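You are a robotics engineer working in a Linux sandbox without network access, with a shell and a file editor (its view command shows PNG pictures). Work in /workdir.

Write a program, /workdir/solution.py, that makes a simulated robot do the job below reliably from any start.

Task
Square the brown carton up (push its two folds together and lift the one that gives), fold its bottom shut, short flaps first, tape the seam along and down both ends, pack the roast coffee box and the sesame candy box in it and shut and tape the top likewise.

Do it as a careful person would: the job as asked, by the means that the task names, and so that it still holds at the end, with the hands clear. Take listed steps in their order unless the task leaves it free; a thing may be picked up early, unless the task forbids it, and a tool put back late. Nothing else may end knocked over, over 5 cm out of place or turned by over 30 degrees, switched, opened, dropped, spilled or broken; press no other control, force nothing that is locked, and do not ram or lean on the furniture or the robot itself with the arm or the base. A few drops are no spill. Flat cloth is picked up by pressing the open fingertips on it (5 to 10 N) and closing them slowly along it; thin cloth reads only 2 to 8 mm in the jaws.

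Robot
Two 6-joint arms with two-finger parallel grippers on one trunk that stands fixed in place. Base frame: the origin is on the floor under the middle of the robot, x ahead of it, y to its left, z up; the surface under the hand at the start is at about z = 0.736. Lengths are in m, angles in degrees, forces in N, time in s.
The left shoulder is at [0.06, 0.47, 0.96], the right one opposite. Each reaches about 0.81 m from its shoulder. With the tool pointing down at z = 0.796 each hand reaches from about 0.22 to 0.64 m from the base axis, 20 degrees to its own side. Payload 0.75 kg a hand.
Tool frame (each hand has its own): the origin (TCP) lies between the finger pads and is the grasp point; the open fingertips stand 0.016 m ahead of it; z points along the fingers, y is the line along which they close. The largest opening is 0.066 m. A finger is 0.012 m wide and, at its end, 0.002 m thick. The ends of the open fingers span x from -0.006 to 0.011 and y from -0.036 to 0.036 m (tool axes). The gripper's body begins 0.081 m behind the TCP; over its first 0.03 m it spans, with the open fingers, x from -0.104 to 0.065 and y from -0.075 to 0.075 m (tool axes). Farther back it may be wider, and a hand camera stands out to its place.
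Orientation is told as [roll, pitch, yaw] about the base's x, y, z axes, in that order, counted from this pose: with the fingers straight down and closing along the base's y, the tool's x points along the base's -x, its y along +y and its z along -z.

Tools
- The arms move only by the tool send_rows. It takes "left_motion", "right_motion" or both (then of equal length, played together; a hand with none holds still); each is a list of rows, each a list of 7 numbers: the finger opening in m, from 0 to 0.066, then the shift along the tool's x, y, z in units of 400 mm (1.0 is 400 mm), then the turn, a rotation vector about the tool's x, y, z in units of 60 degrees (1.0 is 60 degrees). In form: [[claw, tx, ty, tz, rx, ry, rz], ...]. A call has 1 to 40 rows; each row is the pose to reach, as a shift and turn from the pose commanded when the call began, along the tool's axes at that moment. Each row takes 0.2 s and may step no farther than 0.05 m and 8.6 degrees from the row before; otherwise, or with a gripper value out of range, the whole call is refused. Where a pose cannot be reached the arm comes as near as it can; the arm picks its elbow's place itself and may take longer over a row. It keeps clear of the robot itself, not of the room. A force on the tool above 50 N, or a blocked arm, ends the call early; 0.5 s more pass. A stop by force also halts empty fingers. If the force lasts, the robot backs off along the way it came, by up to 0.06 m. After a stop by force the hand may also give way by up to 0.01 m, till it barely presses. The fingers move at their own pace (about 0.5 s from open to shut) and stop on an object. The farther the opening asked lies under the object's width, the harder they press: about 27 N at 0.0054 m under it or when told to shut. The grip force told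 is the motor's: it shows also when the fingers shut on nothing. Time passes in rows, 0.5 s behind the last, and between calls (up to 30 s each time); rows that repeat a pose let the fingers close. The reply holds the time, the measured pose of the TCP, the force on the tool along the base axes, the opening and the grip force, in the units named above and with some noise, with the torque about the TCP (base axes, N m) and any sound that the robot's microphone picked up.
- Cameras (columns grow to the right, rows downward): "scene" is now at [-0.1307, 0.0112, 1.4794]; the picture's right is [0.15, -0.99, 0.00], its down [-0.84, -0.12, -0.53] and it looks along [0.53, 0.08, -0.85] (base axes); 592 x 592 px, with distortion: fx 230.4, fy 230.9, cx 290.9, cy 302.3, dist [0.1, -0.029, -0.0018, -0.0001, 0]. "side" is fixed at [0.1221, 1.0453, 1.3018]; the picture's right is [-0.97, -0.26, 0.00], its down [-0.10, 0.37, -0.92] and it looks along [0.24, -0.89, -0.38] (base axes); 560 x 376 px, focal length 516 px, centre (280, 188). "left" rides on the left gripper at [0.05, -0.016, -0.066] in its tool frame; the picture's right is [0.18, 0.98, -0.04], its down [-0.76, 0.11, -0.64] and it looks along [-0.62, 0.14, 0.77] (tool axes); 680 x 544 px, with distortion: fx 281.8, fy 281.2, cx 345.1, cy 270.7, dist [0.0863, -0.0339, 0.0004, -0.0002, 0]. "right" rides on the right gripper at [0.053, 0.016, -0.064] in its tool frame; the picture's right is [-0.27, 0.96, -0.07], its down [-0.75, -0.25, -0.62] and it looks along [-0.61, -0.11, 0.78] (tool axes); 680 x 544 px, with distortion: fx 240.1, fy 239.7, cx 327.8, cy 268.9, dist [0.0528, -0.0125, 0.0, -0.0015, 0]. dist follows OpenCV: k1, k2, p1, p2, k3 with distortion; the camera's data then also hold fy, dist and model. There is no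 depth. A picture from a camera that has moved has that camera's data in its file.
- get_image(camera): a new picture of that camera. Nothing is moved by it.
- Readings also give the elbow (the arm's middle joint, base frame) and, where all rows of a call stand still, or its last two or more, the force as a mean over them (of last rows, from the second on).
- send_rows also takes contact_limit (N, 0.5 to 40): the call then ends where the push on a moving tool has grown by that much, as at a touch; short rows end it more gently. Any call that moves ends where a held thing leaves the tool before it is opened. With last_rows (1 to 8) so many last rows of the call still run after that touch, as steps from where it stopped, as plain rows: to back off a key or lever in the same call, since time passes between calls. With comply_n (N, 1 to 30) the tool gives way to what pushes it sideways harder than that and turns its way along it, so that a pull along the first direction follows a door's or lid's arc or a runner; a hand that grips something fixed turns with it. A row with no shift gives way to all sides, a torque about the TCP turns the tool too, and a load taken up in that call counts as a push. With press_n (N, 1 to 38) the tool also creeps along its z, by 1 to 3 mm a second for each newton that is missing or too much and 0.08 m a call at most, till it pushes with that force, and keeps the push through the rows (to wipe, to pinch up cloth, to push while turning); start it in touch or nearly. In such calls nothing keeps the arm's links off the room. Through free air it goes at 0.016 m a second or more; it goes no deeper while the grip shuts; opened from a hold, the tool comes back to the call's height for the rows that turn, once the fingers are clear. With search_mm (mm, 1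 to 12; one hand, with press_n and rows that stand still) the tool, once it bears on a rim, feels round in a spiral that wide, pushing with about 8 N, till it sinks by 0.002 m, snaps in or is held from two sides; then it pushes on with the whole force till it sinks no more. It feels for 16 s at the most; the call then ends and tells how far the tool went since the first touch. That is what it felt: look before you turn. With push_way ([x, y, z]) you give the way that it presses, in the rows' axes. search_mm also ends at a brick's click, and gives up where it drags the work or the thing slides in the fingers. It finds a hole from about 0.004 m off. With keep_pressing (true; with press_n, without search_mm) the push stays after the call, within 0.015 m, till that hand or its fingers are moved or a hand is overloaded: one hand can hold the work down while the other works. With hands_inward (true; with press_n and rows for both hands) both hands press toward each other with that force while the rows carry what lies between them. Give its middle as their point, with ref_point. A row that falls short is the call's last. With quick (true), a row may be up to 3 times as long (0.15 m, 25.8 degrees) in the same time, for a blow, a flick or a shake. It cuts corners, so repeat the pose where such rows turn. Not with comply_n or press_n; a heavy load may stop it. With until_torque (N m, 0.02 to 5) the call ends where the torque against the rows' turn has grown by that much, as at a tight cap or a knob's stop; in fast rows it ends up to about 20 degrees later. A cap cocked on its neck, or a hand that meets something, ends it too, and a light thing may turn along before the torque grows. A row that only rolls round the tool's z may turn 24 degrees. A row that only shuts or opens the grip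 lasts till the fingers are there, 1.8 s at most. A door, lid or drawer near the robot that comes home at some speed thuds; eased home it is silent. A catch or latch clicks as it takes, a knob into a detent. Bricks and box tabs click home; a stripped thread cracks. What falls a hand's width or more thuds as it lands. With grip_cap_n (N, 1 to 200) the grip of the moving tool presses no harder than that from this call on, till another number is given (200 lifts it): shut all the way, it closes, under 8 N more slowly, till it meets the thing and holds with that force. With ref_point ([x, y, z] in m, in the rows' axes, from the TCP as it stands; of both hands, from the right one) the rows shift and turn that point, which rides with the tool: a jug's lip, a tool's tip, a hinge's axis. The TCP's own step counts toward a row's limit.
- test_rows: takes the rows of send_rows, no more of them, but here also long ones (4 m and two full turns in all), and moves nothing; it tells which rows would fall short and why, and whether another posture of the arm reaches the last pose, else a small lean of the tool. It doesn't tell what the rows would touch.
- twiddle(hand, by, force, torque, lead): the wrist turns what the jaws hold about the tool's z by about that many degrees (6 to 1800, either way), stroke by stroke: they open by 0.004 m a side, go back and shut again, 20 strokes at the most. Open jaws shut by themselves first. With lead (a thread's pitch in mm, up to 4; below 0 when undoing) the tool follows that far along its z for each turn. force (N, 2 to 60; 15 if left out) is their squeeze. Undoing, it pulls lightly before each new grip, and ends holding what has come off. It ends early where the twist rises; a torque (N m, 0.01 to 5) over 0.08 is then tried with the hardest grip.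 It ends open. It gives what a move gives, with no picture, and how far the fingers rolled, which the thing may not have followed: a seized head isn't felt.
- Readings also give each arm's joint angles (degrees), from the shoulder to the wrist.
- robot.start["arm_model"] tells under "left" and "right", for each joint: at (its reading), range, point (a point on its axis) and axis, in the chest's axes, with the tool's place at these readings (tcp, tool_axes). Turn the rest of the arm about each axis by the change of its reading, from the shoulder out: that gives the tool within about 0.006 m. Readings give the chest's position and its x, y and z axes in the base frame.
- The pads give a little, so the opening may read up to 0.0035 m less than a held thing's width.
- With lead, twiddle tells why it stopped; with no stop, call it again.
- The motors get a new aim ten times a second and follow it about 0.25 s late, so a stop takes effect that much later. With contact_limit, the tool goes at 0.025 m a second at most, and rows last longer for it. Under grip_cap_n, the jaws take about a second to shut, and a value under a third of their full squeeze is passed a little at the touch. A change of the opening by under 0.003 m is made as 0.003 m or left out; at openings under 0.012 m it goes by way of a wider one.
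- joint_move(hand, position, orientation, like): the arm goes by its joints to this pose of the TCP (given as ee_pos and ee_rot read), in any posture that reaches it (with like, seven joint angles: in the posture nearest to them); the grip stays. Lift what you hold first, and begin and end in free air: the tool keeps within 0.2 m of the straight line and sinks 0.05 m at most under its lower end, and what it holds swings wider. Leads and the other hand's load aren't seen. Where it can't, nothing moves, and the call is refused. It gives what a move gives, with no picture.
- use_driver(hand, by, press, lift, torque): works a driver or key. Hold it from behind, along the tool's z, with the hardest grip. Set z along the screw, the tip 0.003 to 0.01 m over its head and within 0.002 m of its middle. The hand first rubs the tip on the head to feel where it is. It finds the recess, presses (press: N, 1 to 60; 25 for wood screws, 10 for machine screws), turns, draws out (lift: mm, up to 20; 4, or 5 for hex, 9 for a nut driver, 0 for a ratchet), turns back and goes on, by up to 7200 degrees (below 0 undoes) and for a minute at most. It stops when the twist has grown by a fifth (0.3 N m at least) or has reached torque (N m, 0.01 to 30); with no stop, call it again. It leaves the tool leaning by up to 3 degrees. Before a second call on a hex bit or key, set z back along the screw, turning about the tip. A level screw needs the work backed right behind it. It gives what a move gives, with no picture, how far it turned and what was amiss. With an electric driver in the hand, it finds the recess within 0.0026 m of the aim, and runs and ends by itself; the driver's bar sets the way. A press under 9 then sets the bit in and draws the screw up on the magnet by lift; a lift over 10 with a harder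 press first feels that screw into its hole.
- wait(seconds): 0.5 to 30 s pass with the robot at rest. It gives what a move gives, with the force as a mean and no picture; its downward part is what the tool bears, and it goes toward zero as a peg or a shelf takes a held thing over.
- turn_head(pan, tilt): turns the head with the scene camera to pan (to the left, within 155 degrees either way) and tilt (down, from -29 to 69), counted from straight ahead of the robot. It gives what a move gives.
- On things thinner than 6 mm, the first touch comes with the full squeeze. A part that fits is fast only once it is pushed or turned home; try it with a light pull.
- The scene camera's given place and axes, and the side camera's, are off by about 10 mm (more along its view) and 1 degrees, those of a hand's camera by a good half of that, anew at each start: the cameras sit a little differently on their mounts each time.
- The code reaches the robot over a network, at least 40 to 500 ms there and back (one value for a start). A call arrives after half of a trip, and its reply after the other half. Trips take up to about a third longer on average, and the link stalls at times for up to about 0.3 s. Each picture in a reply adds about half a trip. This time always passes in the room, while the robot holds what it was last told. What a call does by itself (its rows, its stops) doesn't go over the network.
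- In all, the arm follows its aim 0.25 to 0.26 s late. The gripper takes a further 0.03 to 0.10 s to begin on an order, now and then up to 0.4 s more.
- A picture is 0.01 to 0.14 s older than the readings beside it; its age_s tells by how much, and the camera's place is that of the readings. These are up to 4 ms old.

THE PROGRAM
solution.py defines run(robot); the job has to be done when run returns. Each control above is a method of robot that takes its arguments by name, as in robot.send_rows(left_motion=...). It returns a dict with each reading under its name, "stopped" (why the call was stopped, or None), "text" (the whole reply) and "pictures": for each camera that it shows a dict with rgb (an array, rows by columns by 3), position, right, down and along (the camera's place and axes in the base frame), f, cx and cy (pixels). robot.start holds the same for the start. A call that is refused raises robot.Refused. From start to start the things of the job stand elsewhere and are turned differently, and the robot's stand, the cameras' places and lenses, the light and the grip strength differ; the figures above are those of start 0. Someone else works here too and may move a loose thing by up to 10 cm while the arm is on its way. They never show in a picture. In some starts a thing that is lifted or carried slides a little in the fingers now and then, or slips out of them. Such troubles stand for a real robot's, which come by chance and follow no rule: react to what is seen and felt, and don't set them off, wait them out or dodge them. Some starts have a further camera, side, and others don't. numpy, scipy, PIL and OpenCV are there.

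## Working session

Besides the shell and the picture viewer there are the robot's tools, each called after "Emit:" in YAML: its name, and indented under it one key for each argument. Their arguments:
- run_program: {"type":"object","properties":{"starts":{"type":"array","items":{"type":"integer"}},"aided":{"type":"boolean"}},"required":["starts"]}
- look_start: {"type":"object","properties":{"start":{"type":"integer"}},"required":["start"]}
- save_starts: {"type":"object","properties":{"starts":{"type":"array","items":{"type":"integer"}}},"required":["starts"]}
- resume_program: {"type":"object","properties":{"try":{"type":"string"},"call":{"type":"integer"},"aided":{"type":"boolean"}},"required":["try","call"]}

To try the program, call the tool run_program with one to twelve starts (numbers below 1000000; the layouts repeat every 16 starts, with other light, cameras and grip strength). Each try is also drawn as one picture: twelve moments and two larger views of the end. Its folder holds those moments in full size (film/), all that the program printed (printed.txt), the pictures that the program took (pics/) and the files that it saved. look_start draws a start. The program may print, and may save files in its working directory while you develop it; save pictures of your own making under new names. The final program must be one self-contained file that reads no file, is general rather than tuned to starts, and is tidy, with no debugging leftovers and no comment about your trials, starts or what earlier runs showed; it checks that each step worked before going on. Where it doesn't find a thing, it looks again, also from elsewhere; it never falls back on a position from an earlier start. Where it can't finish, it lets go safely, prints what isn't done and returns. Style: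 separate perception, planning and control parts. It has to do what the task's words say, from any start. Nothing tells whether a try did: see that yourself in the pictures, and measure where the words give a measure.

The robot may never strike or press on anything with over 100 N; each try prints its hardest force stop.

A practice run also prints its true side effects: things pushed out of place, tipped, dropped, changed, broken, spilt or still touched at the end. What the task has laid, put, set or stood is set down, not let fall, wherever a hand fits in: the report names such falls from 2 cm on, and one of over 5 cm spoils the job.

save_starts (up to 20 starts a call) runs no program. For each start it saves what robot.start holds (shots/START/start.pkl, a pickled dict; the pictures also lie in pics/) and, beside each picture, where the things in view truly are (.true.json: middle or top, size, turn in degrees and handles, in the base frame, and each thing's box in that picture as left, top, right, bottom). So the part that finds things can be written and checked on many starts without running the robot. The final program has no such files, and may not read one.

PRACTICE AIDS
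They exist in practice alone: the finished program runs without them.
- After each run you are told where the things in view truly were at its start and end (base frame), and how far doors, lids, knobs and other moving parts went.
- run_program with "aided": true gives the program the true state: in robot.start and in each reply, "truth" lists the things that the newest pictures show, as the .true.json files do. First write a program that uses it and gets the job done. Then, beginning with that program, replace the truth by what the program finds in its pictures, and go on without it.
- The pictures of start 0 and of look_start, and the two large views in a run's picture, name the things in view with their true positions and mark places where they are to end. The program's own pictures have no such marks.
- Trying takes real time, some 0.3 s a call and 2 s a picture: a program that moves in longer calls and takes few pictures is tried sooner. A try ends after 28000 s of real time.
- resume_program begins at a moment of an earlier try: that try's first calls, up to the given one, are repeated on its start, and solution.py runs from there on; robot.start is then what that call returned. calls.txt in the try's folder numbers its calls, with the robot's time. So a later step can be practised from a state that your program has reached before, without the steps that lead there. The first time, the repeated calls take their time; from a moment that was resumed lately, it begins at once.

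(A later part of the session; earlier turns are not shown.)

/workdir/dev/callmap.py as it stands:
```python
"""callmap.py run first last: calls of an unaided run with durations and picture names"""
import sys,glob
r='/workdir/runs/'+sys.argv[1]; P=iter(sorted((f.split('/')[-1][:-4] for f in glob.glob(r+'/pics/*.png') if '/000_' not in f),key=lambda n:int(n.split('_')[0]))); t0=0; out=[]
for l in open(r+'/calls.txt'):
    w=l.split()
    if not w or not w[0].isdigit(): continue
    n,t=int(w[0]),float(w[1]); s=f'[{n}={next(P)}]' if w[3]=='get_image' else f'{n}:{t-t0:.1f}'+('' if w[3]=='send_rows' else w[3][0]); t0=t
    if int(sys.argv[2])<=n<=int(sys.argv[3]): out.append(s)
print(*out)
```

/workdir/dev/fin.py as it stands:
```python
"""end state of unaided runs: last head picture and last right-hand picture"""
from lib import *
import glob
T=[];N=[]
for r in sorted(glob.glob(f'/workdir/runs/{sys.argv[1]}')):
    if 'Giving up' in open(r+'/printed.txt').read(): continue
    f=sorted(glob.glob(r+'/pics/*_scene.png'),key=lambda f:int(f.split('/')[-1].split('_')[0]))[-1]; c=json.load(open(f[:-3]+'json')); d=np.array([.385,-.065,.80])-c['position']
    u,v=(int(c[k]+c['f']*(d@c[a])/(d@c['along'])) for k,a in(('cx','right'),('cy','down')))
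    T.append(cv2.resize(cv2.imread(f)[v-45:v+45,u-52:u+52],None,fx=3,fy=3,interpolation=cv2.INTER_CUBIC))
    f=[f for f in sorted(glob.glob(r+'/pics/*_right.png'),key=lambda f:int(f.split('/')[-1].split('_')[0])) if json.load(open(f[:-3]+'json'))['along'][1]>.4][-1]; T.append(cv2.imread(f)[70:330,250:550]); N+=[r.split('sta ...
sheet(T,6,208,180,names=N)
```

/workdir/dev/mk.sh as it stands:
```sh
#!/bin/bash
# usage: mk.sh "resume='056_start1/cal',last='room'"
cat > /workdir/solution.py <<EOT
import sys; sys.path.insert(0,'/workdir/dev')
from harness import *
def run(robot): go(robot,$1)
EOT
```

Emit:
run_program:
  starts: [292,308,324,295,296,297,298,299,300,301,302,303]

```text
start 292: the program ran to its end; ended at 1412 s after 782 calls; force stops 0; side effects: none; picture: runs/146_start292/film.png
truly, at the start (base frame, m): brown carton middle [0.535, -0.14, 0.744], turned -99.0 degrees; roast coffee box middle [0.572, 0.075, 0.771], turned 53.0 degrees; brown carton inside top [0.491, -0.133, 0.821], turned -99.0 degrees; sesame candy box middle [0.411, 0.188, 0.761], turned -169.0 degrees; brown carton back bottom flap middle [0.424, -0.274, 0.754], turned to 0.0 degrees (shut 90.0, open 0.0); brown carton back wall middle [0.512, -0.288, 0.754], turned to 178.0 degrees (shut 90.0, open 0.0); red tape gun middle [0.46, -0.447, 0.772], turned -39.0 degrees; brown carton back top flap middle [0.599, -0.302, 0.754], turned to 0.0 degrees (shut 90.0, open 0.0); brown carton left bottom flap middle [0.457, -0.092, 0.751], turned to 0.0 degrees (shut 90.0, open 0.0); brown carton front bottom flap middle [0.447, -0.126, 0.744], turned to 0.0 degrees (shut 90.0, open 0.0); brown carton left wall middle [0.541, -0.105, 0.751], turned to 2.0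 degrees (shut 90.0, open 0.0); brown carton front top flap middle [0.623, -0.154, 0.744], turned to 0.0 degrees (shut 90.0, open 0.0); brown carton left top flap middle [0.625, -0.119, 0.751], turned to 0.0 degrees (shut 90.0, open 0.0); carton leaflet middle [0.778, -0.331, 0.875], turned -100.0 degrees
truly, at the end (base frame, m): brown carton middle [0.359, -0.135, 0.795], turned 154.0 degrees; roast coffee box middle [0.336, -0.034, 0.778], turned 67.0 degrees; brown carton inside top [0.392, -0.066, 0.751], turned 154.0 degrees; sesame candy box middle [0.41, -0.07, 0.767], turned 66.0 degrees; red tape gun middle [0.456, -0.448, 0.772], turned -38.0 degrees
truly, parts that move: brown carton back bottom flap turns from 90 (shut) to 0 (open) degrees: 0 at the start, -25 to 90.8 on the way, 90 at the end; brown carton back wall turns from 90 (shut) to 0 (open) degrees: 178 at the start, 45 to 178 on the way, 91.6 at the end; brown carton back top flap turns from 90 (shut) to 0 (open) degrees: 0 at the start, -26.7 to 90.6 on the way, 90.3 at the end; brown carton left bottom flap turns from 90 (shut) to 0 (open) degrees: 0 at the start, -5 to 102.1 on the way, 89.7 at the end; brown carton front bottom flap turns from 90 (shut) to 0 (open) degrees: 0 at the start, -83 to 90.3 on the way, 90 at the end; brown carton left wall turns from 90 (shut) to 0 (open) degrees: 2 at the start, 2 to 135 on the way, 88.4 at the end; brown carton front top flap turns from 90 (shut) to 0 (open) degrees: 0 at the start, -83 to 90.3 on the way, 90.3 at the end; brown carton left top flap turns from 90 (shut) to 0 (open) degrees: 0 at the start, 0 to 106 on the way, 90 at the end
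The carton is packed, shut and taped.

start 308: the program ran to its end; ended at 1496 s after 803 calls; force stops 0; side effects: none; picture: runs/146_start308/film.png
truly, at the start (base frame, m): roast coffee box middle [0.572, 0.075, 0.771], turned 53.0 degrees; brown carton inside top [0.491, -0.133, 0.821], turned -99.0 degrees; sesame candy box middle [0.411, 0.188, 0.761], turned -169.0 degrees; brown carton back bottom flap middle [0.424, -0.274, 0.754], turned to 0.0 degrees (shut 90.0, open 0.0); brown carton front bottom flap middle [0.447, -0.126, 0.744], turned to 0.0 degrees (shut 90.0, open 0.0); brown carton left bottom flap middle [0.457, -0.092, 0.751], turned to 0.0 degrees (shut 90.0, open 0.0); brown carton back wall middle [0.512, -0.288, 0.754], turned to 178.0 degrees (shut 90.0, open 0.0); brown carton left wall middle [0.541, -0.105, 0.751], turned to 2.0 degrees (shut 90.0, open 0.0); red tape gun middle [0.46, -0.447, 0.772], turned -39.0 degrees; brown carton back top flap middle [0.599, -0.302, 0.754], turned to 0.0 degrees (shut 90.0, open 0.0); brown carton front top flap middle [0.623, -0.154, 0.744], turned to 0.0 degrees (shut 90.0, open 0.0); brown carton left top flap middle [0.625, -0.119, 0.751], turned to 0.0 degrees (shut 90.0, open 0.0)
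truly, at the end (base frame, m): brown carton middle [0.364, -0.139, 0.795], turned 148.0 degrees; roast coffee box middle [0.352, -0.036, 0.778], turned 59.0 degrees; brown carton inside top [0.405, -0.075, 0.751], turned 148.0 degrees; sesame candy box middle [0.422, -0.081, 0.767], turned 59.0 degrees; red tape gun middle [0.46, -0.444, 0.772], turned -37.0 degrees
truly, parts that move: brown carton back bottom flap turns from 90 (shut) to 0 (open) degrees: 0 at the start, -22.9 to 90.6 on the way, 90 at the end; brown carton front bottom flap turns from 90 (shut) to 0 (open) degrees: 0 at the start, -82.5 to 90.3 on the way, 90 at the end; brown carton left bottom flap turns from 90 (shut) to 0 (open) degrees: 0 at the start, -4.9 to 106.6 on the way, 89.7 at the end; brown carton back wall turns from 90 (shut) to 0 (open) degrees: 178 at the start, 45 to 178 on the way, 92.5 at the end; brown carton left wall turns from 90 (shut) to 0 (open) degrees: 2 at the start, 2 to 135 on the way, 87.5 at the end; brown carton back top flap turns from 90 (shut) to 0 (open) degrees: 0 at the start, -25.8 to 90.5 on the way, 90.3 at the end; brown carton front top flap turns from 90 (shut) to 0 (open) degrees: 0 at the start, -82.5 to 90.3 on the way, 90.3 at the end; brown carton left top flap turns from 90 (shut) to 0 (open) degrees: 0 at the start, -0.2 to 106.8 on the way, 90 at the end
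Trying again, because the fingers came down on something
The carton is packed, shut and taped.

start 324: the program ran to its end; ended at 1560 s after 868 calls; force stops 0; side effects: none; picture: runs/146_start324/film.png
truly, at the start (base frame, m): roast coffee box middle [0.572, 0.075, 0.771], turned 53.0 degrees; brown carton inside top [0.491, -0.133, 0.821], turned -99.0 degrees; sesame candy box middle [0.411, 0.188, 0.761], turned -169.0 degrees; brown carton back bottom flap middle [0.424, -0.274, 0.754], turned to 0.0 degrees (shut 90.0, open 0.0); brown carton front bottom flap middle [0.447, -0.126, 0.744], turned to 0.0 degrees (shut 90.0, open 0.0); brown carton left bottom flap middle [0.457, -0.092, 0.751], turned to 0.0 degrees (shut 90.0, open 0.0); brown carton back wall middle [0.512, -0.288, 0.754], turned to 178.0 degrees (shut 90.0, open 0.0); brown carton left wall middle [0.541, -0.105, 0.751], turned to 2.0 degrees (shut 90.0, open 0.0); brown carton back top flap middle [0.599, -0.302, 0.754], turned to 0.0 degrees (shut 90.0, open 0.0); red tape gun middle [0.46, -0.447, 0.772], turned -39.0 degrees; brown carton front top flap middle [0.623, -0.154, 0.744], turned to 0.0 degrees (shut 90.0, open 0.0); brown carton left top flap middle [0.625, -0.119, 0.751], turned to 0.0 degrees (shut 90.0, open 0.0)
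truly, at the end (base frame, m): brown carton middle [0.37, -0.129, 0.795], turned 154.0 degrees; roast coffee box middle [0.346, -0.028, 0.778], turned 65.0 degrees; brown carton inside top [0.404, -0.06, 0.75], turned 154.0 degrees; sesame candy box middle [0.417, -0.065, 0.767], turned 66.0 degrees; red tape gun middle [0.464, -0.456, 0.772], turned -38.0 degrees
truly, parts that move: brown carton back bottom flap turns from 90 (shut) to 0 (open) degrees: 0 at the start, -24.6 to 90.7 on the way, 90 at the end; brown carton front bottom flap turns from 90 (shut) to 0 (open) degrees: 0 at the start, -83.1 to 90.3 on the way, 90 at the end; brown carton left bottom flap turns from 90 (shut) to 0 (open) degrees: 0 at the start, -5 to 103.7 on the way, 89.7 at the end; brown carton back wall turns from 90 (shut) to 0 (open) degrees: 178 at the start, 45 to 178 on the way, 92.5 at the end; brown carton left wall turns from 90 (shut) to 0 (open) degrees: 2 at the start, 2 to 135 on the way, 87.5 at the end; brown carton back top flap turns from 90 (shut) to 0 (open) degrees: 0 at the start, -25.5 to 90.5 on the way, 90.3 at the end; brown carton front top flap turns from 90 (shut) to 0 (open) degrees: 0 at the start, -82.9 to 90.3 on the way, 90.3 at the end; brown carton left top flap turns from 90 (shut) to 0 (open) degrees: 0 at the start, -0.3 to 104.8 on the way, 90 at the end
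Trying again, because the tape does not unwind
Trying again, because the tape does not unwind
The carton is packed, shut and taped.

start 295: the program ran to its end; ended at 1376 s after 722 calls; force stops 0; side effects: none; picture: runs/146_start295/film.png
truly, at the start (base frame, m): roast coffee box middle [0.41, 0.041, 0.774], turned -62.0 degrees; brown carton inside top [0.361, -0.193, 0.821], turned -79.0 degrees; sesame candy box middle [0.589, -0.058, 0.764], turned -98.0 degrees; brown carton back bottom flap middle [0.346, -0.348, 0.753], turned to 0.0 degrees (shut 90.0, open 0.0); brown carton back wall middle [0.433, -0.332, 0.753], turned to 178.0 degrees (shut 90.0, open 0.0); brown carton front bottom flap middle [0.318, -0.201, 0.744], turned to 0.0 degrees (shut 90.0, open 0.0); brown carton left bottom flap middle [0.315, -0.166, 0.751], turned to 0.0 degrees (shut 90.0, open 0.0); brown carton left wall middle [0.398, -0.15, 0.751], turned to 2.0 degrees (shut 90.0, open 0.0); brown carton back top flap middle [0.52, -0.315, 0.753], turned to 0.0 degrees (shut 90.0, open 0.0); yellow lantern pane middle [0.533, 0.854, 0.799], turned -91.0 degrees; brown carton front top flap middle [0.492, -0.168, 0.744], turned to 0.0 degrees (shut 90.0, open 0.0); brown carton left top flap middle [0.482, -0.134, 0.751], turned to 0.0 degrees (shut 90.0, open 0.0); red lantern pane middle [0.587, 0.853, 0.799], turned -91.0 degrees; green lantern pane middle [0.637, 0.852, 0.799], turned -91.0 degrees; pine pane holder middle [0.586, 0.9, 0.754], turned -91.0 degrees
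truly, at the end (base frame, m): brown carton middle [0.371, -0.156, 0.795], turned 150.0 degrees; roast coffee box middle [0.351, -0.048, 0.782], turned -123.0 degrees; sesame candy box middle [0.421, -0.093, 0.769], turned -120.0 degrees; red tape gun middle [0.484, -0.602, 0.771], turned -39.0 degrees
truly, parts that move: brown carton back bottom flap turns from 90 (shut) to 0 (open) degrees: 0 at the start, -24.5 to 90.5 on the way, 90 at the end; brown carton back wall turns from 90 (shut) to 0 (open) degrees: 178 at the start, 45 to 178 on the way, 92.4 at the end; brown carton front bottom flap turns from 90 (shut) to 0 (open) degrees: 0 at the start, -82.7 to 90.3 on the way, 90 at the end; brown carton left bottom flap turns from 90 (shut) to 0 (open) degrees: 0 at the start, -4.9 to 102.2 on the way, 89.7 at the end; brown carton left wall turns from 90 (shut) to 0 (open) degrees: 2 at the start, 2 to 135 on the way, 87.6 at the end; brown carton back top flap turns from 90 (shut) to 0 (open) degrees: 0 at the start, -26 to 90.5 on the way, 90.3 at the end; brown carton front top flap turns from 90 (shut) to 0 (open) degrees: 0 at the start, -82.6 to 90.3 on the way, 90.3 at the end; brown carton left top flap turns from 90 (shut) to 0 (open) degrees: 0 at the start, -0.5 to 103.7 on the way, 90 at the end
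The carton is packed, shut and taped.

start 296: the program ran to its end; ended at 1210 s after 730 calls; force stops 0; side effects: none; picture: runs/146_start296/film.png
truly, at the start (base frame, m): brown carton middle [0.355, -0.161, 0.733], turned -106.0 degrees; roast coffee box middle [0.484, 0.013, 0.759], turned -1.0 degrees; brown carton inside top [0.312, -0.149, 0.809], turned -106.0 degrees; sesame candy box middle [0.359, 0.098, 0.75], turned 5.0 degrees; brown carton back top flap middle [0.399, -0.329, 0.742], turned to 0.0 degrees (shut 90.0, open 0.0); brown carton back wall middle [0.313, -0.305, 0.742], turned to 178.0 degrees (shut 90.0, open 0.0); brown carton front top flap middle [0.44, -0.185, 0.733], turned to 0.0 degrees (shut 90.0, open 0.0); red tape gun middle [0.355, -0.547, 0.76], turned 5.0 degrees; brown carton left top flap middle [0.446, -0.15, 0.739], turned to 0.0 degrees (shut 90.0, open 0.0); brown carton left bottom flap middle [0.283, -0.104, 0.739], turned to 0.0 degrees (shut 90.0, open 0.0); carton leaflet middle [0.701, -0.285, 0.864], turned -92.0 degrees; brown carton back bottom flap middle [0.228, -0.281, 0.742], turned to 0.0 degrees (shut 90.0, open 0.0); brown carton left wall middle [0.364, -0.127, 0.739], turned to 2.0 degrees (shut 90.0, open 0.0); brown carton front bottom flap middle [0.269, -0.136, 0.733], turned to 0.0 degrees (shut 90.0, open 0.0)
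truly, at the end (base frame, m): brown carton middle [0.349, -0.139, 0.783], turned 156.0 degrees; roast coffee box middle [0.322, -0.039, 0.766], turned -114.0 degrees; brown carton inside top [0.381, -0.069, 0.739], turned 156.0 degrees; sesame candy box middle [0.402, -0.071, 0.755], turned -113.0 degrees; red tape gun middle [0.356, -0.546, 0.76], turned 6.0 degrees
truly, parts that move: brown carton back top flap turns from 90 (shut) to 0 (open) degrees: 0 at the start, -25.5 to 90.6 on the way, 90.3 at the end; brown carton back wall turns from 90 (shut) to 0 (open) degrees: 178 at the start, 45 to 178 on the way, 92.5 at the end; brown carton front top flap turns from 90 (shut) to 0 (open) degrees: 0 at the start, -82.4 to 90.3 on the way, 90.3 at the end; brown carton left top flap turns from 90 (shut) to 0 (open) degrees: 0 at the start, -0.6 to 103.6 on the way, 90 at the end; brown carton left bottom flap turns from 90 (shut) to 0 (open) degrees: 0 at the start, -5 to 105.8 on the way, 89.7 at the end; brown carton back bottom flap turns from 90 (shut) to 0 (open) degrees: 0 at the start, -22.2 to 90.6 on the way, 90 at the end; brown carton left wall turns from 90 (shut) to 0 (open) degrees: 2 at the start, 2 to 135 on the way, 87.5 at the end; brown carton front bottom flap turns from 90 (shut) to 0 (open) degrees: 0 at the start, -82.8 to 90.3 on the way, 90 at the end
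The carton is packed, shut and taped.

start 297: the program ran to its end; ended at 1382 s after 699 calls; force stops 0; side effects: none; picture: runs/146_start297/film.png
truly, at the start (base frame, m): brown carton middle [0.375, -0.104, 0.739], turned -29.0 degrees; roast coffee box middle [0.578, 0.057, 0.766], turned 120.0 degrees; brown carton inside top [0.353, -0.143, 0.816], turned -29.0 degrees; sesame candy box middle [0.268, 0.178, 0.757], turned -150.0 degrees; brown carton front bottom flap middle [0.332, -0.182, 0.739], turned to 0.0 degrees (shut 90.0, open 0.0); brown carton left bottom flap middle [0.303, -0.161, 0.746], turned to 0.0 degrees (shut 90.0, open 0.0); brown carton back bottom flap middle [0.464, -0.254, 0.749], turned to 0.0 degrees (shut 90.0, open 0.0); brown carton left wall middle [0.344, -0.087, 0.746], turned to 2.0 degrees (shut 90.0, open 0.0); brown carton back wall middle [0.506, -0.176, 0.749], turned to 178.0 degrees (shut 90.0, open 0.0); brown carton right bottom flap middle [0.496, -0.267, 0.742], turned to -0.0 degrees (shut 90.0, open 0.0); brown carton left top flap middle [0.385, -0.012, 0.746], turned to 0.0 degrees (shut 90.0, open 0.0); brown carton front top flap middle [0.418, -0.026, 0.739], turned to 0.0 degrees (shut 90.0, open 0.0); brown carton back top flap middle [0.549, -0.098, 0.749], turned to 0.0 degrees (shut 90.0, open 0.0); yellow lantern pane middle [0.363, 0.955, 0.797], turned -88.0 degrees; red lantern pane middle [0.419, 0.957, 0.797], turned -88.0 degrees; green lantern pane middle [0.475, 0.959, 0.797], turned -88.0 degrees
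truly, at the end (base frame, m): brown carton middle [0.352, -0.138, 0.79], turned 153.0 degrees; roast coffee box middle [0.331, -0.041, 0.773], turned 66.0 degrees; brown carton inside top [0.386, -0.069, 0.745], turned 153.0 degrees; sesame candy box middle [0.405, -0.072, 0.762], turned -115.0 degrees; red tape gun middle [0.473, -0.504, 0.767], turned 57.0 degrees
truly, parts that move: brown carton front bottom flap turns from 90 (shut) to 0 (open) degrees: 0 at the start, -82.9 to 90.3 on the way, 90 at the end; brown carton left bottom flap turns from 90 (shut) to 0 (open) degrees: 0 at the start, -5 to 104.4 on the way, 89.7 at the end; brown carton back bottom flap turns from 90 (shut) to 0 (open) degrees: 0 at the start, -21.9 to 90.6 on the way, 90 at the end; brown carton left wall turns from 90 (shut) to 0 (open) degrees: 2 at the start, 2 to 135 on the way, 87.5 at the end; brown carton back wall turns from 90 (shut) to 0 (open) degrees: 178 at the start, 45 to 178 on the way, 92.5 at the end; brown carton right bottom flap turns from 90 (shut) to 0 (open) degrees: -0 at the start, -0.8 to 100.7 on the way, 89.7 at the end; brown carton left top flap turns from 90 (shut) to 0 (open) degrees: 0 at the start, -0.1 to 103.7 on the way, 90 at the end; brown carton front top flap turns from 90 (shut) to 0 (open) degrees: 0 at the start, -82.4 to 90.3 on the way, 90.3 at the end
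The carton is packed, shut and taped.

start 298: the program ran to its end; ended at 1000 s after 638 calls; force stops 0; side effects: none; picture: runs/146_start298/film.png
truly, at the start (base frame, m): brown carton middle [0.313, 0.001, 0.746], turned -93.0 degrees; roast coffee box middle [0.466, 0.203, 0.773], turned -127.0 degrees; brown carton inside top [0.269, 0.003, 0.823], turned -93.0 degrees; sesame candy box middle [0.344, 0.19, 0.764], turned -109.0 degrees; brown carton back wall middle [0.306, -0.149, 0.756], turned to 178.0 degrees (shut 90.0, open 0.0); brown carton back bottom flap middle [0.217, -0.145, 0.756], turned to 0.0 degrees (shut 90.0, open 0.0); brown carton left wall middle [0.315, 0.036, 0.753], turned to 2.0 degrees (shut 90.0, open 0.0); brown carton front bottom flap middle [0.225, 0.005, 0.746], turned to 0.0 degrees (shut 90.0, open 0.0); brown carton left bottom flap middle [0.23, 0.04, 0.753], turned to 0.0 degrees (shut 90.0, open 0.0); brown carton back top flap middle [0.395, -0.153, 0.756], turned to 0.0 degrees (shut 90.0, open 0.0); brown carton front top flap middle [0.402, -0.004, 0.746], turned to 0.0 degrees (shut 90.0, open 0.0); brown carton left top flap middle [0.4, 0.032, 0.753], turned to 0.0 degrees (shut 90.0, open 0.0); carton leaflet middle [0.656, -0.028, 0.877], turned -97.0 degrees; paper paste jar middle [0.802, 0.43, 0.778], turned -68.0 degrees
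truly, at the end (base frame, m): brown carton middle [0.364, -0.14, 0.797], turned 154.0 degrees; roast coffee box middle [0.34, -0.044, 0.781], turned 65.0 degrees; sesame candy box middle [0.414, -0.071, 0.769], turned -115.0 degrees; red tape gun middle [0.502, -0.459, 0.774], turned -25.0 degrees
truly, parts that move: brown carton back wall turns from 90 (shut) to 0 (open) degrees: 178 at the start, 45 to 178 on the way, 92.1 at the end; brown carton back bottom flap turns from 90 (shut) to 0 (open) degrees: 0 at the start, -24.6 to 90.6 on the way, 90 at the end; brown carton left wall turns from 90 (shut) to 0 (open) degrees: 2 at the start, 2 to 135 on the way, 87.9 at the end; brown carton front bottom flap turns from 90 (shut) to 0 (open) degrees: 0 at the start, -83 to 90.3 on the way, 90 at the end; brown carton left bottom flap turns from 90 (shut) to 0 (open) degrees: 0 at the start, -4.9 to 102.8 on the way, 89.7 at the end; brown carton back top flap turns from 90 (shut) to 0 (open) degrees: 0 at the start, -26 to 90.5 on the way, 90.3 at the end; brown carton front top flap turns from 90 (shut) to 0 (open) degrees: 0 at the start, -83.1 to 90.3 on the way, 90.3 at the end; brown carton left top flap turns from 90 (shut) to 0 (open) degrees: 0 at the start, -0.1 to 104.2 on the way, 90 at the end
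The carton is packed, shut and taped.

start 299: the program ran to its end; ended at 1105 s after 697 calls; force stops 0; side effects: none; picture: runs/146_start299/film.png
truly, at the start (base frame, m): brown carton middle [0.49, -0.174, 0.734], turned -79.0 degrees; roast coffee box middle [0.435, 0.082, 0.763], turned 145.0 degrees; brown carton inside top [0.446, -0.183, 0.81], turned -79.0 degrees; sesame candy box middle [0.325, 0.111, 0.752], turned 56.0 degrees; brown carton left bottom flap middle [0.4, -0.155, 0.74], turned to 0.0 degrees (shut 90.0, open 0.0); brown carton front bottom flap middle [0.403, -0.191, 0.734], turned to 0.0 degrees (shut 90.0, open 0.0); brown carton back bottom flap middle [0.43, -0.338, 0.743], turned to 0.0 degrees (shut 90.0, open 0.0); brown carton left wall middle [0.484, -0.14, 0.74], turned to 2.0 degrees (shut 90.0, open 0.0); brown carton right bottom flap middle [0.44, -0.372, 0.736], turned to -0.0 degrees (shut 90.0, open 0.0); brown carton back wall middle [0.518, -0.322, 0.743], turned to 178.0 degrees (shut 90.0, open 0.0); brown carton left top flap middle [0.567, -0.124, 0.74], turned to 0.0 degrees (shut 90.0, open 0.0); brown carton front top flap middle [0.577, -0.158, 0.734], turned to 0.0 degrees (shut 90.0, open 0.0); brown carton back top flap middle [0.605, -0.305, 0.743], turned to 0.0 degrees (shut 90.0, open 0.0)
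truly, at the end (base frame, m): brown carton middle [0.374, -0.14, 0.784], turned 152.0 degrees; roast coffee box middle [0.353, -0.039, 0.77], turned 63.0 degrees; brown carton inside top [0.411, -0.072, 0.74], turned 152.0 degrees; sesame candy box middle [0.424, -0.074, 0.758], turned 63.0 degrees; red tape gun middle [0.516, -0.516, 0.761], turned -25.0 degrees
truly, parts that move: brown carton left bottom flap turns from 90 (shut) to 0 (open) degrees: 0 at the start, -4.8 to 104.1 on the way, 89.7 at the end; brown carton front bottom flap turns from 90 (shut) to 0 (open) degrees: 0 at the start, -83.2 to 90.3 on the way, 90 at the end; brown carton back bottom flap turns from 90 (shut) to 0 (open) degrees: 0 at the start, -24.7 to 90.7 on the way, 90 at the end; brown carton left wall turns from 90 (shut) to 0 (open) degrees: 2 at the start, 2 to 135 on the way, 87.5 at the end; brown carton right bottom flap turns from 90 (shut) to 0 (open) degrees: -0 at the start, -0.8 to 106.4 on the way, 89.7 at the end; brown carton back wall turns from 90 (shut) to 0 (open) degrees: 178 at the start, 45 to 178 on the way, 92.5 at the end; brown carton left top flap turns from 90 (shut) to 0 (open) degrees: 0 at the start, -0.4 to 107.3 on the way, 90 at the end; brown carton front top flap turns from 90 (shut) to 0 (open) degrees: 0 at the start, -83 to 90.3 on the way, 90.3 at the end
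The carton is packed, shut and taped.

start 300: the program ran to its end; ended at 1358 s after 782 calls; force stops 0; side effects: none; picture: runs/146_start300/film.png
truly, at the start (base frame, m): roast coffee box middle [0.406, 0.014, 0.776], turned 104.0 degrees; brown carton inside top [0.577, -0.158, 0.824], turned 177.0 degrees; sesame candy box middle [0.517, 0.035, 0.766], turned 172.0 degrees; brown carton back top flap middle [0.421, -0.285, 0.756], turned to 0.0 degrees (shut 90.0, open 0.0); brown carton right top flap middle [0.386, -0.279, 0.75], turned to -0.0 degrees (shut 90.0, open 0.0); brown carton back wall middle [0.425, -0.196, 0.756], turned to 178.0 degrees (shut 90.0, open 0.0); brown carton right wall middle [0.39, -0.194, 0.75], turned to 2.0 degrees (shut 90.0, open 0.0); brown carton right bottom flap middle [0.394, -0.109, 0.75], turned to -0.0 degrees (shut 90.0, open 0.0); brown carton back bottom flap middle [0.429, -0.107, 0.756], turned to 0.0 degrees (shut 90.0, open 0.0); brown carton front top flap middle [0.571, -0.291, 0.747], turned to 0.0 degrees (shut 90.0, open 0.0); brown carton left top flap middle [0.606, -0.289, 0.754], turned to 0.0 degrees (shut 90.0, open 0.0); brown carton left wall middle [0.61, -0.204, 0.754], turned to 2.0 degrees (shut 90.0, open 0.0); brown carton front bottom flap middle [0.579, -0.114, 0.747], turned to 0.0 degrees (shut 90.0, open 0.0); brown carton left bottom flap middle [0.614, -0.12, 0.754], turned to 0.0 degrees (shut 90.0, open 0.0); red tape gun middle [0.458, -0.61, 0.774], turned -33.0 degrees
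truly, at the end (base frame, m): brown carton middle [0.352, -0.144, 0.798], turned 154.0 degrees; roast coffee box middle [0.326, -0.041, 0.783], turned 65.0 degrees; brown carton inside top [0.385, -0.075, 0.753], turned 154.0 degrees; sesame candy box middle [0.398, -0.079, 0.771], turned 65.0 degrees; red tape gun middle [0.464, -0.617, 0.774], turned -32.0 degrees; yellow lantern pane middle [0.485, 0.833, 0.806], turned -89.0 degrees
truly, parts that move: brown carton back top flap turns from 90 (shut) to 0 (open) degrees: 0 at the start, -26.8 to 90.4 on the way, 90.3 at the end; brown carton right top flap turns from 90 (shut) to 0 (open) degrees: -0 at the start, -0 to 103.3 on the way, 90 at the end; brown carton back wall turns from 90 (shut) to 0 (open) degrees: 178 at the start, 45 to 178 on the way, 92.5 at the end; brown carton right wall turns from 90 (shut) to 0 (open) degrees: 2 at the start, 2 to 135 on the way, 87.5 at the end; brown carton right bottom flap turns from 90 (shut) to 0 (open) degrees: -0 at the start, -0.7 to 105.5 on the way, 89.7 at the end; brown carton back bottom flap turns from 90 (shut) to 0 (open) degrees: 0 at the start, -24.4 to 90.7 on the way, 90 at the end; brown carton front top flap turns from 90 (shut) to 0 (open) degrees: 0 at the start, -82.4 to 90.3 on the way, 90.3 at the end; brown carton left top flap turns from 90 (shut) to 0 (open) degrees: 0 at the start, -0.5 to 104.5 on the way, 90 at the end
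Trying again, because the fingers came down on something
The carton is packed, shut and taped.

start 301: the program ran to its end; ended at 984 s after 638 calls; force stops 0; side effects: none; picture: runs/146_start301/film.png
truly, at the start (base frame, m): brown carton middle [0.439, 0.001, 0.751], turned -82.0 degrees; roast coffee box middle [0.279, 0.153, 0.779], turned -69.0 degrees; brown carton inside top [0.394, -0.005, 0.828], turned -82.0 degrees; sesame candy box middle [0.445, 0.181, 0.769], turned 12.0 degrees; brown carton left bottom flap middle [0.35, 0.024, 0.758], turned to 0.0 degrees (shut 90.0, open 0.0); brown carton front bottom flap middle [0.351, -0.011, 0.751], turned to 0.0 degrees (shut 90.0, open 0.0); brown carton back bottom flap middle [0.371, -0.16, 0.76], turned to 0.0 degrees (shut 90.0, open 0.0); brown carton left wall middle [0.434, 0.036, 0.758], turned to 2.0 degrees (shut 90.0, open 0.0); brown carton back wall middle [0.459, -0.148, 0.76], turned to 178.0 degrees (shut 90.0, open 0.0); brown carton left top flap middle [0.518, 0.047, 0.758], turned to 0.0 degrees (shut 90.0, open 0.0); brown carton front top flap middle [0.527, 0.013, 0.751], turned to 0.0 degrees (shut 90.0, open 0.0); brown carton back top flap middle [0.547, -0.135, 0.76], turned to 0.0 degrees (shut 90.0, open 0.0)
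truly, at the end (base frame, m): brown carton middle [0.354, -0.144, 0.802], turned 155.0 degrees; roast coffee box middle [0.326, -0.046, 0.786], turned -114.0 degrees; brown carton inside top [0.386, -0.074, 0.757], turned 155.0 degrees; sesame candy box middle [0.404, -0.08, 0.775], turned -114.0 degrees; red tape gun middle [0.452, -0.445, 0.779], turned 43.0 degrees
truly, parts that move: brown carton left bottom flap turns from 90 (shut) to 0 (open) degrees: 0 at the start, -5 to 101.9 on the way, 89.7 at the end; brown carton front bottom flap turns from 90 (shut) to 0 (open) degrees: 0 at the start, -82.8 to 90.3 on the way, 90 at the end; brown carton back bottom flap turns from 90 (shut) to 0 (open) degrees: 0 at the start, -23.8 to 90.6 on the way, 90 at the end; brown carton left wall turns from 90 (shut) to 0 (open) degrees: 2 at the start, 2 to 135 on the way, 87.4 at the end; brown carton back wall turns from 90 (shut) to 0 (open) degrees: 178 at the start, 45 to 178 on the way, 92.6 at the end; brown carton left top flap turns from 90 (shut) to 0 (open) degrees: 0 at the start, 0 to 103.9 on the way, 90 at the end; brown carton front top flap turns from 90 (shut) to 0 (open) degrees: 0 at the start, -83.1 to 90.3 on the way, 90.3 at the end; brown carton back top flap turns from 90 (shut) to 0 (open) degrees: 0 at the start, -25.6 to 90.5 on the way, 90.3 at the end
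The carton is packed, shut and taped.

start 302: the program ran to its end; ended at 1239 s after 746 calls; force stops 0; side effects: none; picture: runs/146_start302/film.png
truly, at the start (base frame, m): brown carton middle [0.327, -0.134, 0.738], turned -95.0 degrees; roast coffee box middle [0.301, 0.06, 0.766], turned -4.0 degrees; brown carton inside top [0.282, -0.13, 0.814], turned -95.0 degrees; sesame candy box middle [0.468, -0.005, 0.756], turned -4.0 degrees; brown carton left wall middle [0.33, -0.099, 0.744], turned to 2.0 degrees (shut 90.0, open 0.0); brown carton left bottom flap middle [0.245, -0.091, 0.744], turned to 0.0 degrees (shut 90.0, open 0.0); brown carton left top flap middle [0.415, -0.106, 0.744], turned to 0.0 degrees (shut 90.0, open 0.0); brown carton back wall middle [0.314, -0.283, 0.747], turned to 178.0 degrees (shut 90.0, open 0.0); brown carton back top flap middle [0.402, -0.291, 0.747], turned to 0.0 degrees (shut 90.0, open 0.0); brown carton front bottom flap middle [0.238, -0.126, 0.738], turned to 0.0 degrees (shut 90.0, open 0.0); brown carton front top flap middle [0.415, -0.141, 0.738], turned to 0.0 degrees (shut 90.0, open 0.0); brown carton right wall middle [0.311, -0.318, 0.74], turned to 2.0 degrees (shut 90.0, open 0.0); brown carton right top flap middle [0.395, -0.325, 0.74], turned to -0.0 degrees (shut 90.0, open 0.0); brown carton back bottom flap middle [0.225, -0.275, 0.747], turned to 0.0 degrees (shut 90.0, open 0.0); brown carton right bottom flap middle [0.226, -0.31, 0.74], turned to -0.0 degrees (shut 90.0, open 0.0)
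truly, at the end (base frame, m): brown carton middle [0.349, -0.13, 0.788], turned 154.0 degrees; roast coffee box middle [0.324, -0.029, 0.773], turned -116.0 degrees; brown carton inside top [0.383, -0.061, 0.744], turned 154.0 degrees; sesame candy box middle [0.397, -0.064, 0.761], turned -115.0 degrees; red tape gun middle [0.439, -0.59, 0.765], turned -2.0 degrees; yellow lantern pane middle [0.443, 0.827, 0.796], turned -90.0 degrees; red lantern pane middle [0.5, 0.827, 0.796], turned -90.0 degrees
truly, parts that move: brown carton left wall turns from 90 (shut) to 0 (open) degrees: 2 at the start, 2 to 135 on the way, 88.1 at the end; brown carton left bottom flap turns from 90 (shut) to 0 (open) degrees: 0 at the start, -4.9 to 103 on the way, 89.7 at the end; brown carton left top flap turns from 90 (shut) to 0 (open) degrees: 0 at the start, -0.6 to 102.3 on the way, 90 at the end; brown carton back wall turns from 90 (shut) to 0 (open) degrees: 178 at the start, 45 to 178 on the way, 91.9 at the end; brown carton back top flap turns from 90 (shut) to 0 (open) degrees: 0 at the start, -26.1 to 90.5 on the way, 90.3 at the end; brown carton front bottom flap turns from 90 (shut) to 0 (open) degrees: 0 at the start, -80.1 to 90.3 on the way, 90 at the end; brown carton front top flap turns from 90 (shut) to 0 (open) degrees: 0 at the start, -82.9 to 90.3 on the way, 90.3 at the end; brown carton right wall turns from 90 (shut) to 0 (open) degrees: 2 at the start, 2 to 135 on the way, 88.1 at the end
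Trying again, because the tape gun does not sit in the hand
The carton is packed, shut and taped.

start 303: the program ran to its end; ended at 1017 s after 634 calls; force stops 0; side effects: none; picture: runs/146_start303/film.png
truly, at the start (base frame, m): brown carton middle [0.38, -0.029, 0.747], turned -83.0 degrees; roast coffee box middle [0.384, 0.143, 0.776], turned -139.0 degrees; brown carton inside top [0.335, -0.034, 0.824], turned -83.0 degrees; sesame candy box middle [0.259, 0.225, 0.766], turned 88.0 degrees; brown carton back bottom flap middle [0.309, -0.188, 0.756], turned to 0.0 degrees (shut 90.0, open 0.0); brown carton front bottom flap middle [0.292, -0.039, 0.747], turned to 0.0 degrees (shut 90.0, open 0.0); brown carton left bottom flap middle [0.291, -0.004, 0.753], turned to 0.0 degrees (shut 90.0, open 0.0); brown carton right bottom flap middle [0.317, -0.222, 0.75], turned to -0.0 degrees (shut 90.0, open 0.0); brown carton back wall middle [0.398, -0.177, 0.756], turned to 178.0 degrees (shut 90.0, open 0.0); brown carton left wall middle [0.376, 0.006, 0.753], turned to 2.0 degrees (shut 90.0, open 0.0); brown carton right wall middle [0.402, -0.212, 0.75], turned to 2.0 degrees (shut 90.0, open 0.0); brown carton left top flap middle [0.46, 0.016, 0.753], turned to 0.0 degrees (shut 90.0, open 0.0); brown carton back top flap middle [0.486, -0.167, 0.756], turned to 0.0 degrees (shut 90.0, open 0.0); brown carton front top flap middle [0.468, -0.018, 0.747], turned to 0.0 degrees (shut 90.0, open 0.0); brown carton right top flap middle [0.486, -0.202, 0.75], turned to -0.0 degrees (shut 90.0, open 0.0)
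truly, at the end (base frame, m): brown carton middle [0.357, -0.136, 0.798], turned 155.0 degrees; roast coffee box middle [0.336, -0.047, 0.783], turned 66.0 degrees; brown carton inside top [0.389, -0.067, 0.753], turned 155.0 degrees; sesame candy box middle [0.417, -0.075, 0.772], turned 66.0 degrees; red tape gun middle [0.515, -0.435, 0.774], turned 58.0 degrees
truly, parts that move: brown carton back bottom flap turns from 90 (shut) to 0 (open) degrees: 0 at the start, -24.1 to 90.6 on the way, 90 at the end; brown carton front bottom flap turns from 90 (shut) to 0 (open) degrees: 0 at the start, -83 to 90.3 on the way, 90 at the end; brown carton left bottom flap turns from 90 (shut) to 0 (open) degrees: 0 at the start, -4.9 to 102.1 on the way, 89.7 at the end; brown carton right bottom flap turns from 90 (shut) to 0 (open) degrees: -0 at the start, -0.1 to 105.8 on the way, 89.7 at the end; brown carton back wall turns from 90 (shut) to 0 (open) degrees: 178 at the start, 45 to 178 on the way, 90.7 at the end; brown carton left wall turns from 90 (shut) to 0 (open) degrees: 2 at the start, 2 to 135 on the way, 89.3 at the end; brown carton right wall turns from 90 (shut) to 0 (open) degrees: 2 at the start, 2 to 135 on the way, 89.3 at the end; brown carton left top flap turns from 90 (shut) to 0 (open) degrees: 0 at the start, 0 to 104.2 on the way, 90 at the end
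The carton is packed, shut and taped.
```

```bash
cd /workdir; cd dev; python3 fin.py '146*'; python3 callmap.py 146_start324 380 860 | grep -o '\[[^]]*\]' | tr -d '[]' | sed 's/_scene/s/;s/_right/R/;s/_left/L/' | tr '\n' ' '
```

```text
395=426s 417=448s 419=450s 422=453s 423=454R 430=461s 433=464s 434=465R 475=507s 479=511s 481=513s 483=515s 486=518R 488=520s 489=521R 492=524s 497=529s 501=533s 510=542s 514=546s 515=547L 516=548R 527=559s 529=561s 533=565s 536=568s 537=569L 549=581s 562=594s 565=597L 567=599s 570=602s 571=603L 583=615s 596=628s 599=631L 603=635s 604=636L 605=637R 613=645s 616=648s 617=649R 651=683s 652=684L 670=702s 692=724s 694=726s 697=729s 698=730R 705=737s 708=740s 709=741R 733=765s 735=767s 738=770s 739=771R 746=778s 749=781s 750=782R 774=806s 776=808s 779=811s 780=812R 787=819s 790=822s 791=823R 833=865s 837=869s 839=871s 841=873s 844=876R 846=878s 847=879R 852=884s 855=887s 856=888R 
```

View /tmp/m.png

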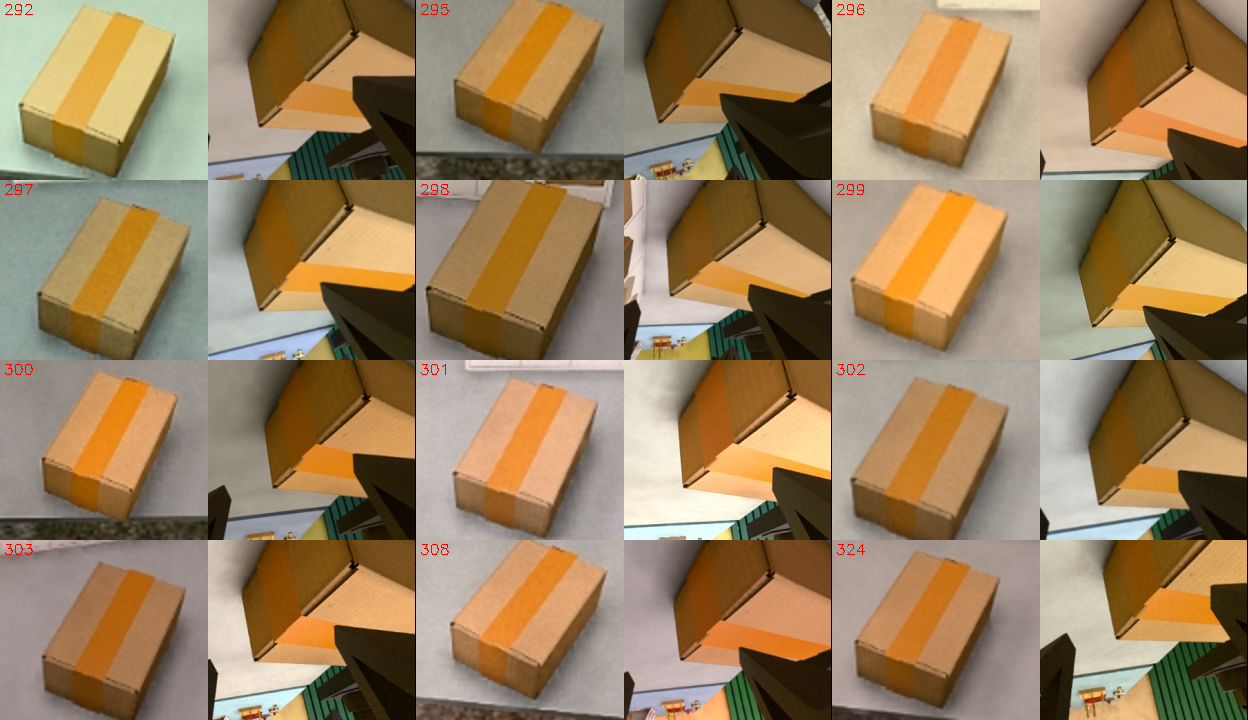

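```bash
cd /workdir; dev/mk.sh "last='fold2',watch=['tape_seam','tape_far_end'],extra=strips(3)"; cat dev/strip.py
```

```text
"""compact trace of the strips in a run's log"""
import sys,re
for run in sys.argv[1:]:
    h=''; out=[]
    for l in open(f'/workdir/runs/{run}/log.txt'):
        if 'see_held_gun' in l or l.startswith('strip') or 'Trying' in l or 'bring_gun' in l and 'see_' in l: print(*out,sep='\n') if out else 0; out=[]; print(re.sub(r'\[\w+:.*?\] ','',l.strip(),1)[:170])
        elif 'heard' in l: h=''.join(w[0].upper() for w in l.split()[2:])
        elif ('lay_strip' in l or 'tape_' in l) and '] r ' in l and 'nose' in l: out.append(' '.join([l.split()[0],re.search(r'(?:lay_strip|tape_\w+):(\d+)',l)[1],re.search(r'lag.*?\]',l)[0],re.search(r'F\[.*?\]',l)[0],re.search(r'nose(\[.*\])',l)[1],h])); h=''
        elif 'true[' in l and out and 'true' not in out[-1]: out[-1]+=' '+re.search(r'true\[.*\]',l)[0]+' c'+re.search(r'\[.*?\]',l)[0]+re.search(r'\]\),(.*?)\)',l)[1]
```

Emit:
run_program:
  starts: [293,324]
  aided: true

```text
start 293: the program ran to its end; ended at 1487 s after 888 calls; force stops 0; side effects: none; picture: runs/147_start293/film.png
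truly, at the start (base frame, m): brown carton middle [0.44, -0.086, 0.748], turned -125.0 degrees; roast coffee box middle [0.331, 0.27, 0.776], turned -89.0 degrees; brown carton inside top [0.403, -0.06, 0.824], turned -125.0 degrees; sesame candy box middle [0.546, 0.15, 0.766], turned -33.0 degrees; brown carton back bottom flap middle [0.281, -0.157, 0.757], turned to 0.0 degrees (shut 90.0, open 0.0); brown carton back wall middle [0.354, -0.208, 0.757], turned to 178.0 degrees (shut 90.0, open 0.0); brown carton front bottom flap middle [0.367, -0.035, 0.748], turned to 0.0 degrees (shut 90.0, open 0.0); brown carton right bottom flap middle [0.264, -0.188, 0.75], turned to -0.0 degrees (shut 90.0, open 0.0); brown carton left bottom flap middle [0.391, -0.008, 0.754], turned to 0.0 degrees (shut 90.0, open 0.0); brown carton left wall middle [0.46, -0.057, 0.754], turned to 2.0 degrees (shut 90.0, open 0.0); brown carton back top flap middle [0.426, -0.259, 0.757], turned to 0.0 degrees (shut 90.0, open 0.0); brown carton front top flap middle [0.513, -0.137, 0.748], turned to 0.0 degrees (shut 90.0, open 0.0); brown carton left top flap middle [0.53, -0.106, 0.754], turned to 0.0 degrees (shut 90.0, open 0.0); red tape gun middle [0.414, -0.434, 0.775], turned -5.0 degrees
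truly, at the end (base frame, m): brown carton middle [0.367, -0.131, 0.798], turned 154.0 degrees; roast coffee box middle [0.343, -0.032, 0.783], turned -113.0 degrees; brown carton inside top [0.401, -0.062, 0.754], turned 154.0 degrees; sesame candy box middle [0.418, -0.07, 0.772], turned -114.0 degrees; brown carton back top flap middle [0.412, -0.024, 0.849], turned to 90.3 degrees (shut 90.0, open 0.0); brown carton right top flap middle [0.332, -0.027, 0.845], turned to 90.0 degrees (shut 90.0, open 0.0); brown carton back wall middle [0.428, 0.01, 0.798], turned to 92.5 degrees (shut 90.0, open 0.0); brown carton right wall middle [0.297, -0.012, 0.798], turned to 87.5 degrees (shut 90.0, open 0.0); brown carton front top flap middle [0.384, -0.096, 0.849], turned to 90.3 degrees (shut 90.0, open 0.0); brown carton left top flap middle [0.464, -0.094, 0.845], turned to 90.0 degrees (shut 90.0, open 0.0); brown carton back bottom flap middle [0.412, -0.024, 0.748], turned to 90.0 degrees (shut 90.0, open 0.0); brown carton right bottom flap middle [0.332, -0.027, 0.751], turned to 89.7 degrees (shut 90.0, open 0.0); brown carton left wall middle [0.499, -0.109, 0.798], turned to 87.5 degrees (shut 90.0, open 0.0); brown carton front bottom flap middle [0.384, -0.096, 0.748], turned to 90.0 degrees (shut 90.0, open 0.0); brown carton left bottom flap middle [0.464, -0.094, 0.751], turned to 89.7 degrees (shut 90.0, open 0.0); red tape gun middle [0.439, -0.458, 0.775], turned -24.0 degrees
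truly, parts that move: brown carton back bottom flap turns from 90 (shut) to 0 (open) degrees: 0 at the start, -22.3 to 90.6 on the way, 90 at the end; brown carton back wall turns from 90 (shut) to 0 (open) degrees: 178 at the start, 45 to 178 on the way, 92.5 at the end; brown carton front bottom flap turns from 90 (shut) to 0 (open) degrees: 0 at the start, -82.3 to 90.3 on the way, 90 at the end; brown carton right bottom flap turns from 90 (shut) to 0 (open) degrees: -0 at the start, -1.5 to 104.4 on the way, 89.7 at the end; brown carton left bottom flap turns from 90 (shut) to 0 (open) degrees: 0 at the start, -5.2 to 102.4 on the way, 89.7 at the end; brown carton left wall turns from 90 (shut) to 0 (open) degrees: 2 at the start, 2 to 135 on the way, 87.5 at the end; brown carton back top flap turns from 90 (shut) to 0 (open) degrees: 0 at the start, -25.2 to 90.4 on the way, 90.3 at the end; brown carton front top flap turns from 90 (shut) to 0 (open) degrees: 0 at the start, -81.8 to 90.3 on the way, 90.3 at the end
103 Trying again, because the fingers missed the roast coffee box
reached fold2 632 1096.1
strip ok 727
strip 782 the tape does not unwind
strip ok 888

start 324: the program ran to its end; ended at 1730 s after 1023 calls; force stops 0; side effects: none; picture: runs/147_start324/film.png
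truly, at the start (base frame, m): roast coffee box middle [0.572, 0.075, 0.771], turned 53.0 degrees; brown carton inside top [0.491, -0.133, 0.821], turned -99.0 degrees; sesame candy box middle [0.411, 0.188, 0.761], turned -169.0 degrees; brown carton back bottom flap middle [0.424, -0.274, 0.754], turned to 0.0 degrees (shut 90.0, open 0.0); brown carton front bottom flap middle [0.447, -0.126, 0.744], turned to 0.0 degrees (shut 90.0, open 0.0); brown carton left bottom flap middle [0.457, -0.092, 0.751], turned to 0.0 degrees (shut 90.0, open 0.0); brown carton back wall middle [0.512, -0.288, 0.754], turned to 178.0 degrees (shut 90.0, open 0.0); brown carton left wall middle [0.541, -0.105, 0.751], turned to 2.0 degrees (shut 90.0, open 0.0); brown carton back top flap middle [0.599, -0.302, 0.754], turned to 0.0 degrees (shut 90.0, open 0.0); red tape gun middle [0.46, -0.447, 0.772], turned -39.0 degrees; brown carton front top flap middle [0.623, -0.154, 0.744], turned to 0.0 degrees (shut 90.0, open 0.0); brown carton left top flap middle [0.625, -0.119, 0.751], turned to 0.0 degrees (shut 90.0, open 0.0)
truly, at the end (base frame, m): brown carton middle [0.368, -0.131, 0.795], turned 153.0 degrees; roast coffee box middle [0.345, -0.028, 0.778], turned 65.0 degrees; brown carton inside top [0.404, -0.062, 0.75], turned 153.0 degrees; sesame candy box middle [0.418, -0.069, 0.767], turned 65.0 degrees; brown carton back top flap middle [0.415, -0.025, 0.846], turned to 90.3 degrees (shut 90.0, open 0.0); brown carton right top flap middle [0.336, -0.026, 0.842], turned to 90.0 degrees (shut 90.0, open 0.0); brown carton back wall middle [0.433, 0.009, 0.795], turned to 92.6 degrees (shut 90.0, open 0.0); brown carton right wall middle [0.301, -0.009,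 0.795], turned to 87.4 degrees (shut 90.0, open 0.0); brown carton front top flap middle [0.386, -0.097, 0.846], turned to 90.3 degrees (shut 90.0, open 0.0); brown carton left top flap middle [0.465, -0.096, 0.842], turned to 90.0 degrees (shut 90.0, open 0.0); brown carton back bottom flap middle [0.415, -0.025, 0.744], turned to 90.0 degrees (shut 90.0, open 0.0); brown carton left wall middle [0.5, -0.112, 0.795], turned to 87.4 degrees (shut 90.0, open 0.0); brown carton front bottom flap middle [0.386, -0.097, 0.744], turned to 90.0 degrees (shut 90.0, open 0.0); brown carton left bottom flap middle [0.465, -0.096, 0.748], turned to 89.7 degrees (shut 90.0, open 0.0); red tape gun middle [0.453, -0.495, 0.772], turned -32.0 degrees
truly, parts that move: brown carton back bottom flap turns from 90 (shut) to 0 (open) degrees: 0 at the start, -24.7 to 90.6 on the way, 90 at the end; brown carton front bottom flap turns from 90 (shut) to 0 (open) degrees: 0 at the start, -83.2 to 90.3 on the way, 90 at the end; brown carton left bottom flap turns from 90 (shut) to 0 (open) degrees: 0 at the start, -5 to 102.3 on the way, 89.7 at the end; brown carton back wall turns from 90 (shut) to 0 (open) degrees: 178 at the start, 45 to 178 on the way, 92.6 at the end; brown carton left wall turns from 90 (shut) to 0 (open) degrees: 2 at the start, 2 to 135 on the way, 87.4 at the end; brown carton back top flap turns from 90 (shut) to 0 (open) degrees: 0 at the start, -25.6 to 90.5 on the way, 90.3 at the end; brown carton front top flap turns from 90 (shut) to 0 (open) degrees: 0 at the start, -83.4 to 90.3 on the way, 90.3 at the end; brown carton left top flap turns from 90 (shut) to 0 (open) degrees: 0 at the start, -0.1 to 104.6 on the way, 90 at the end
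reached fold2 730 1284.5
strip ok 822
strip ok 922
strip ok 1023
```

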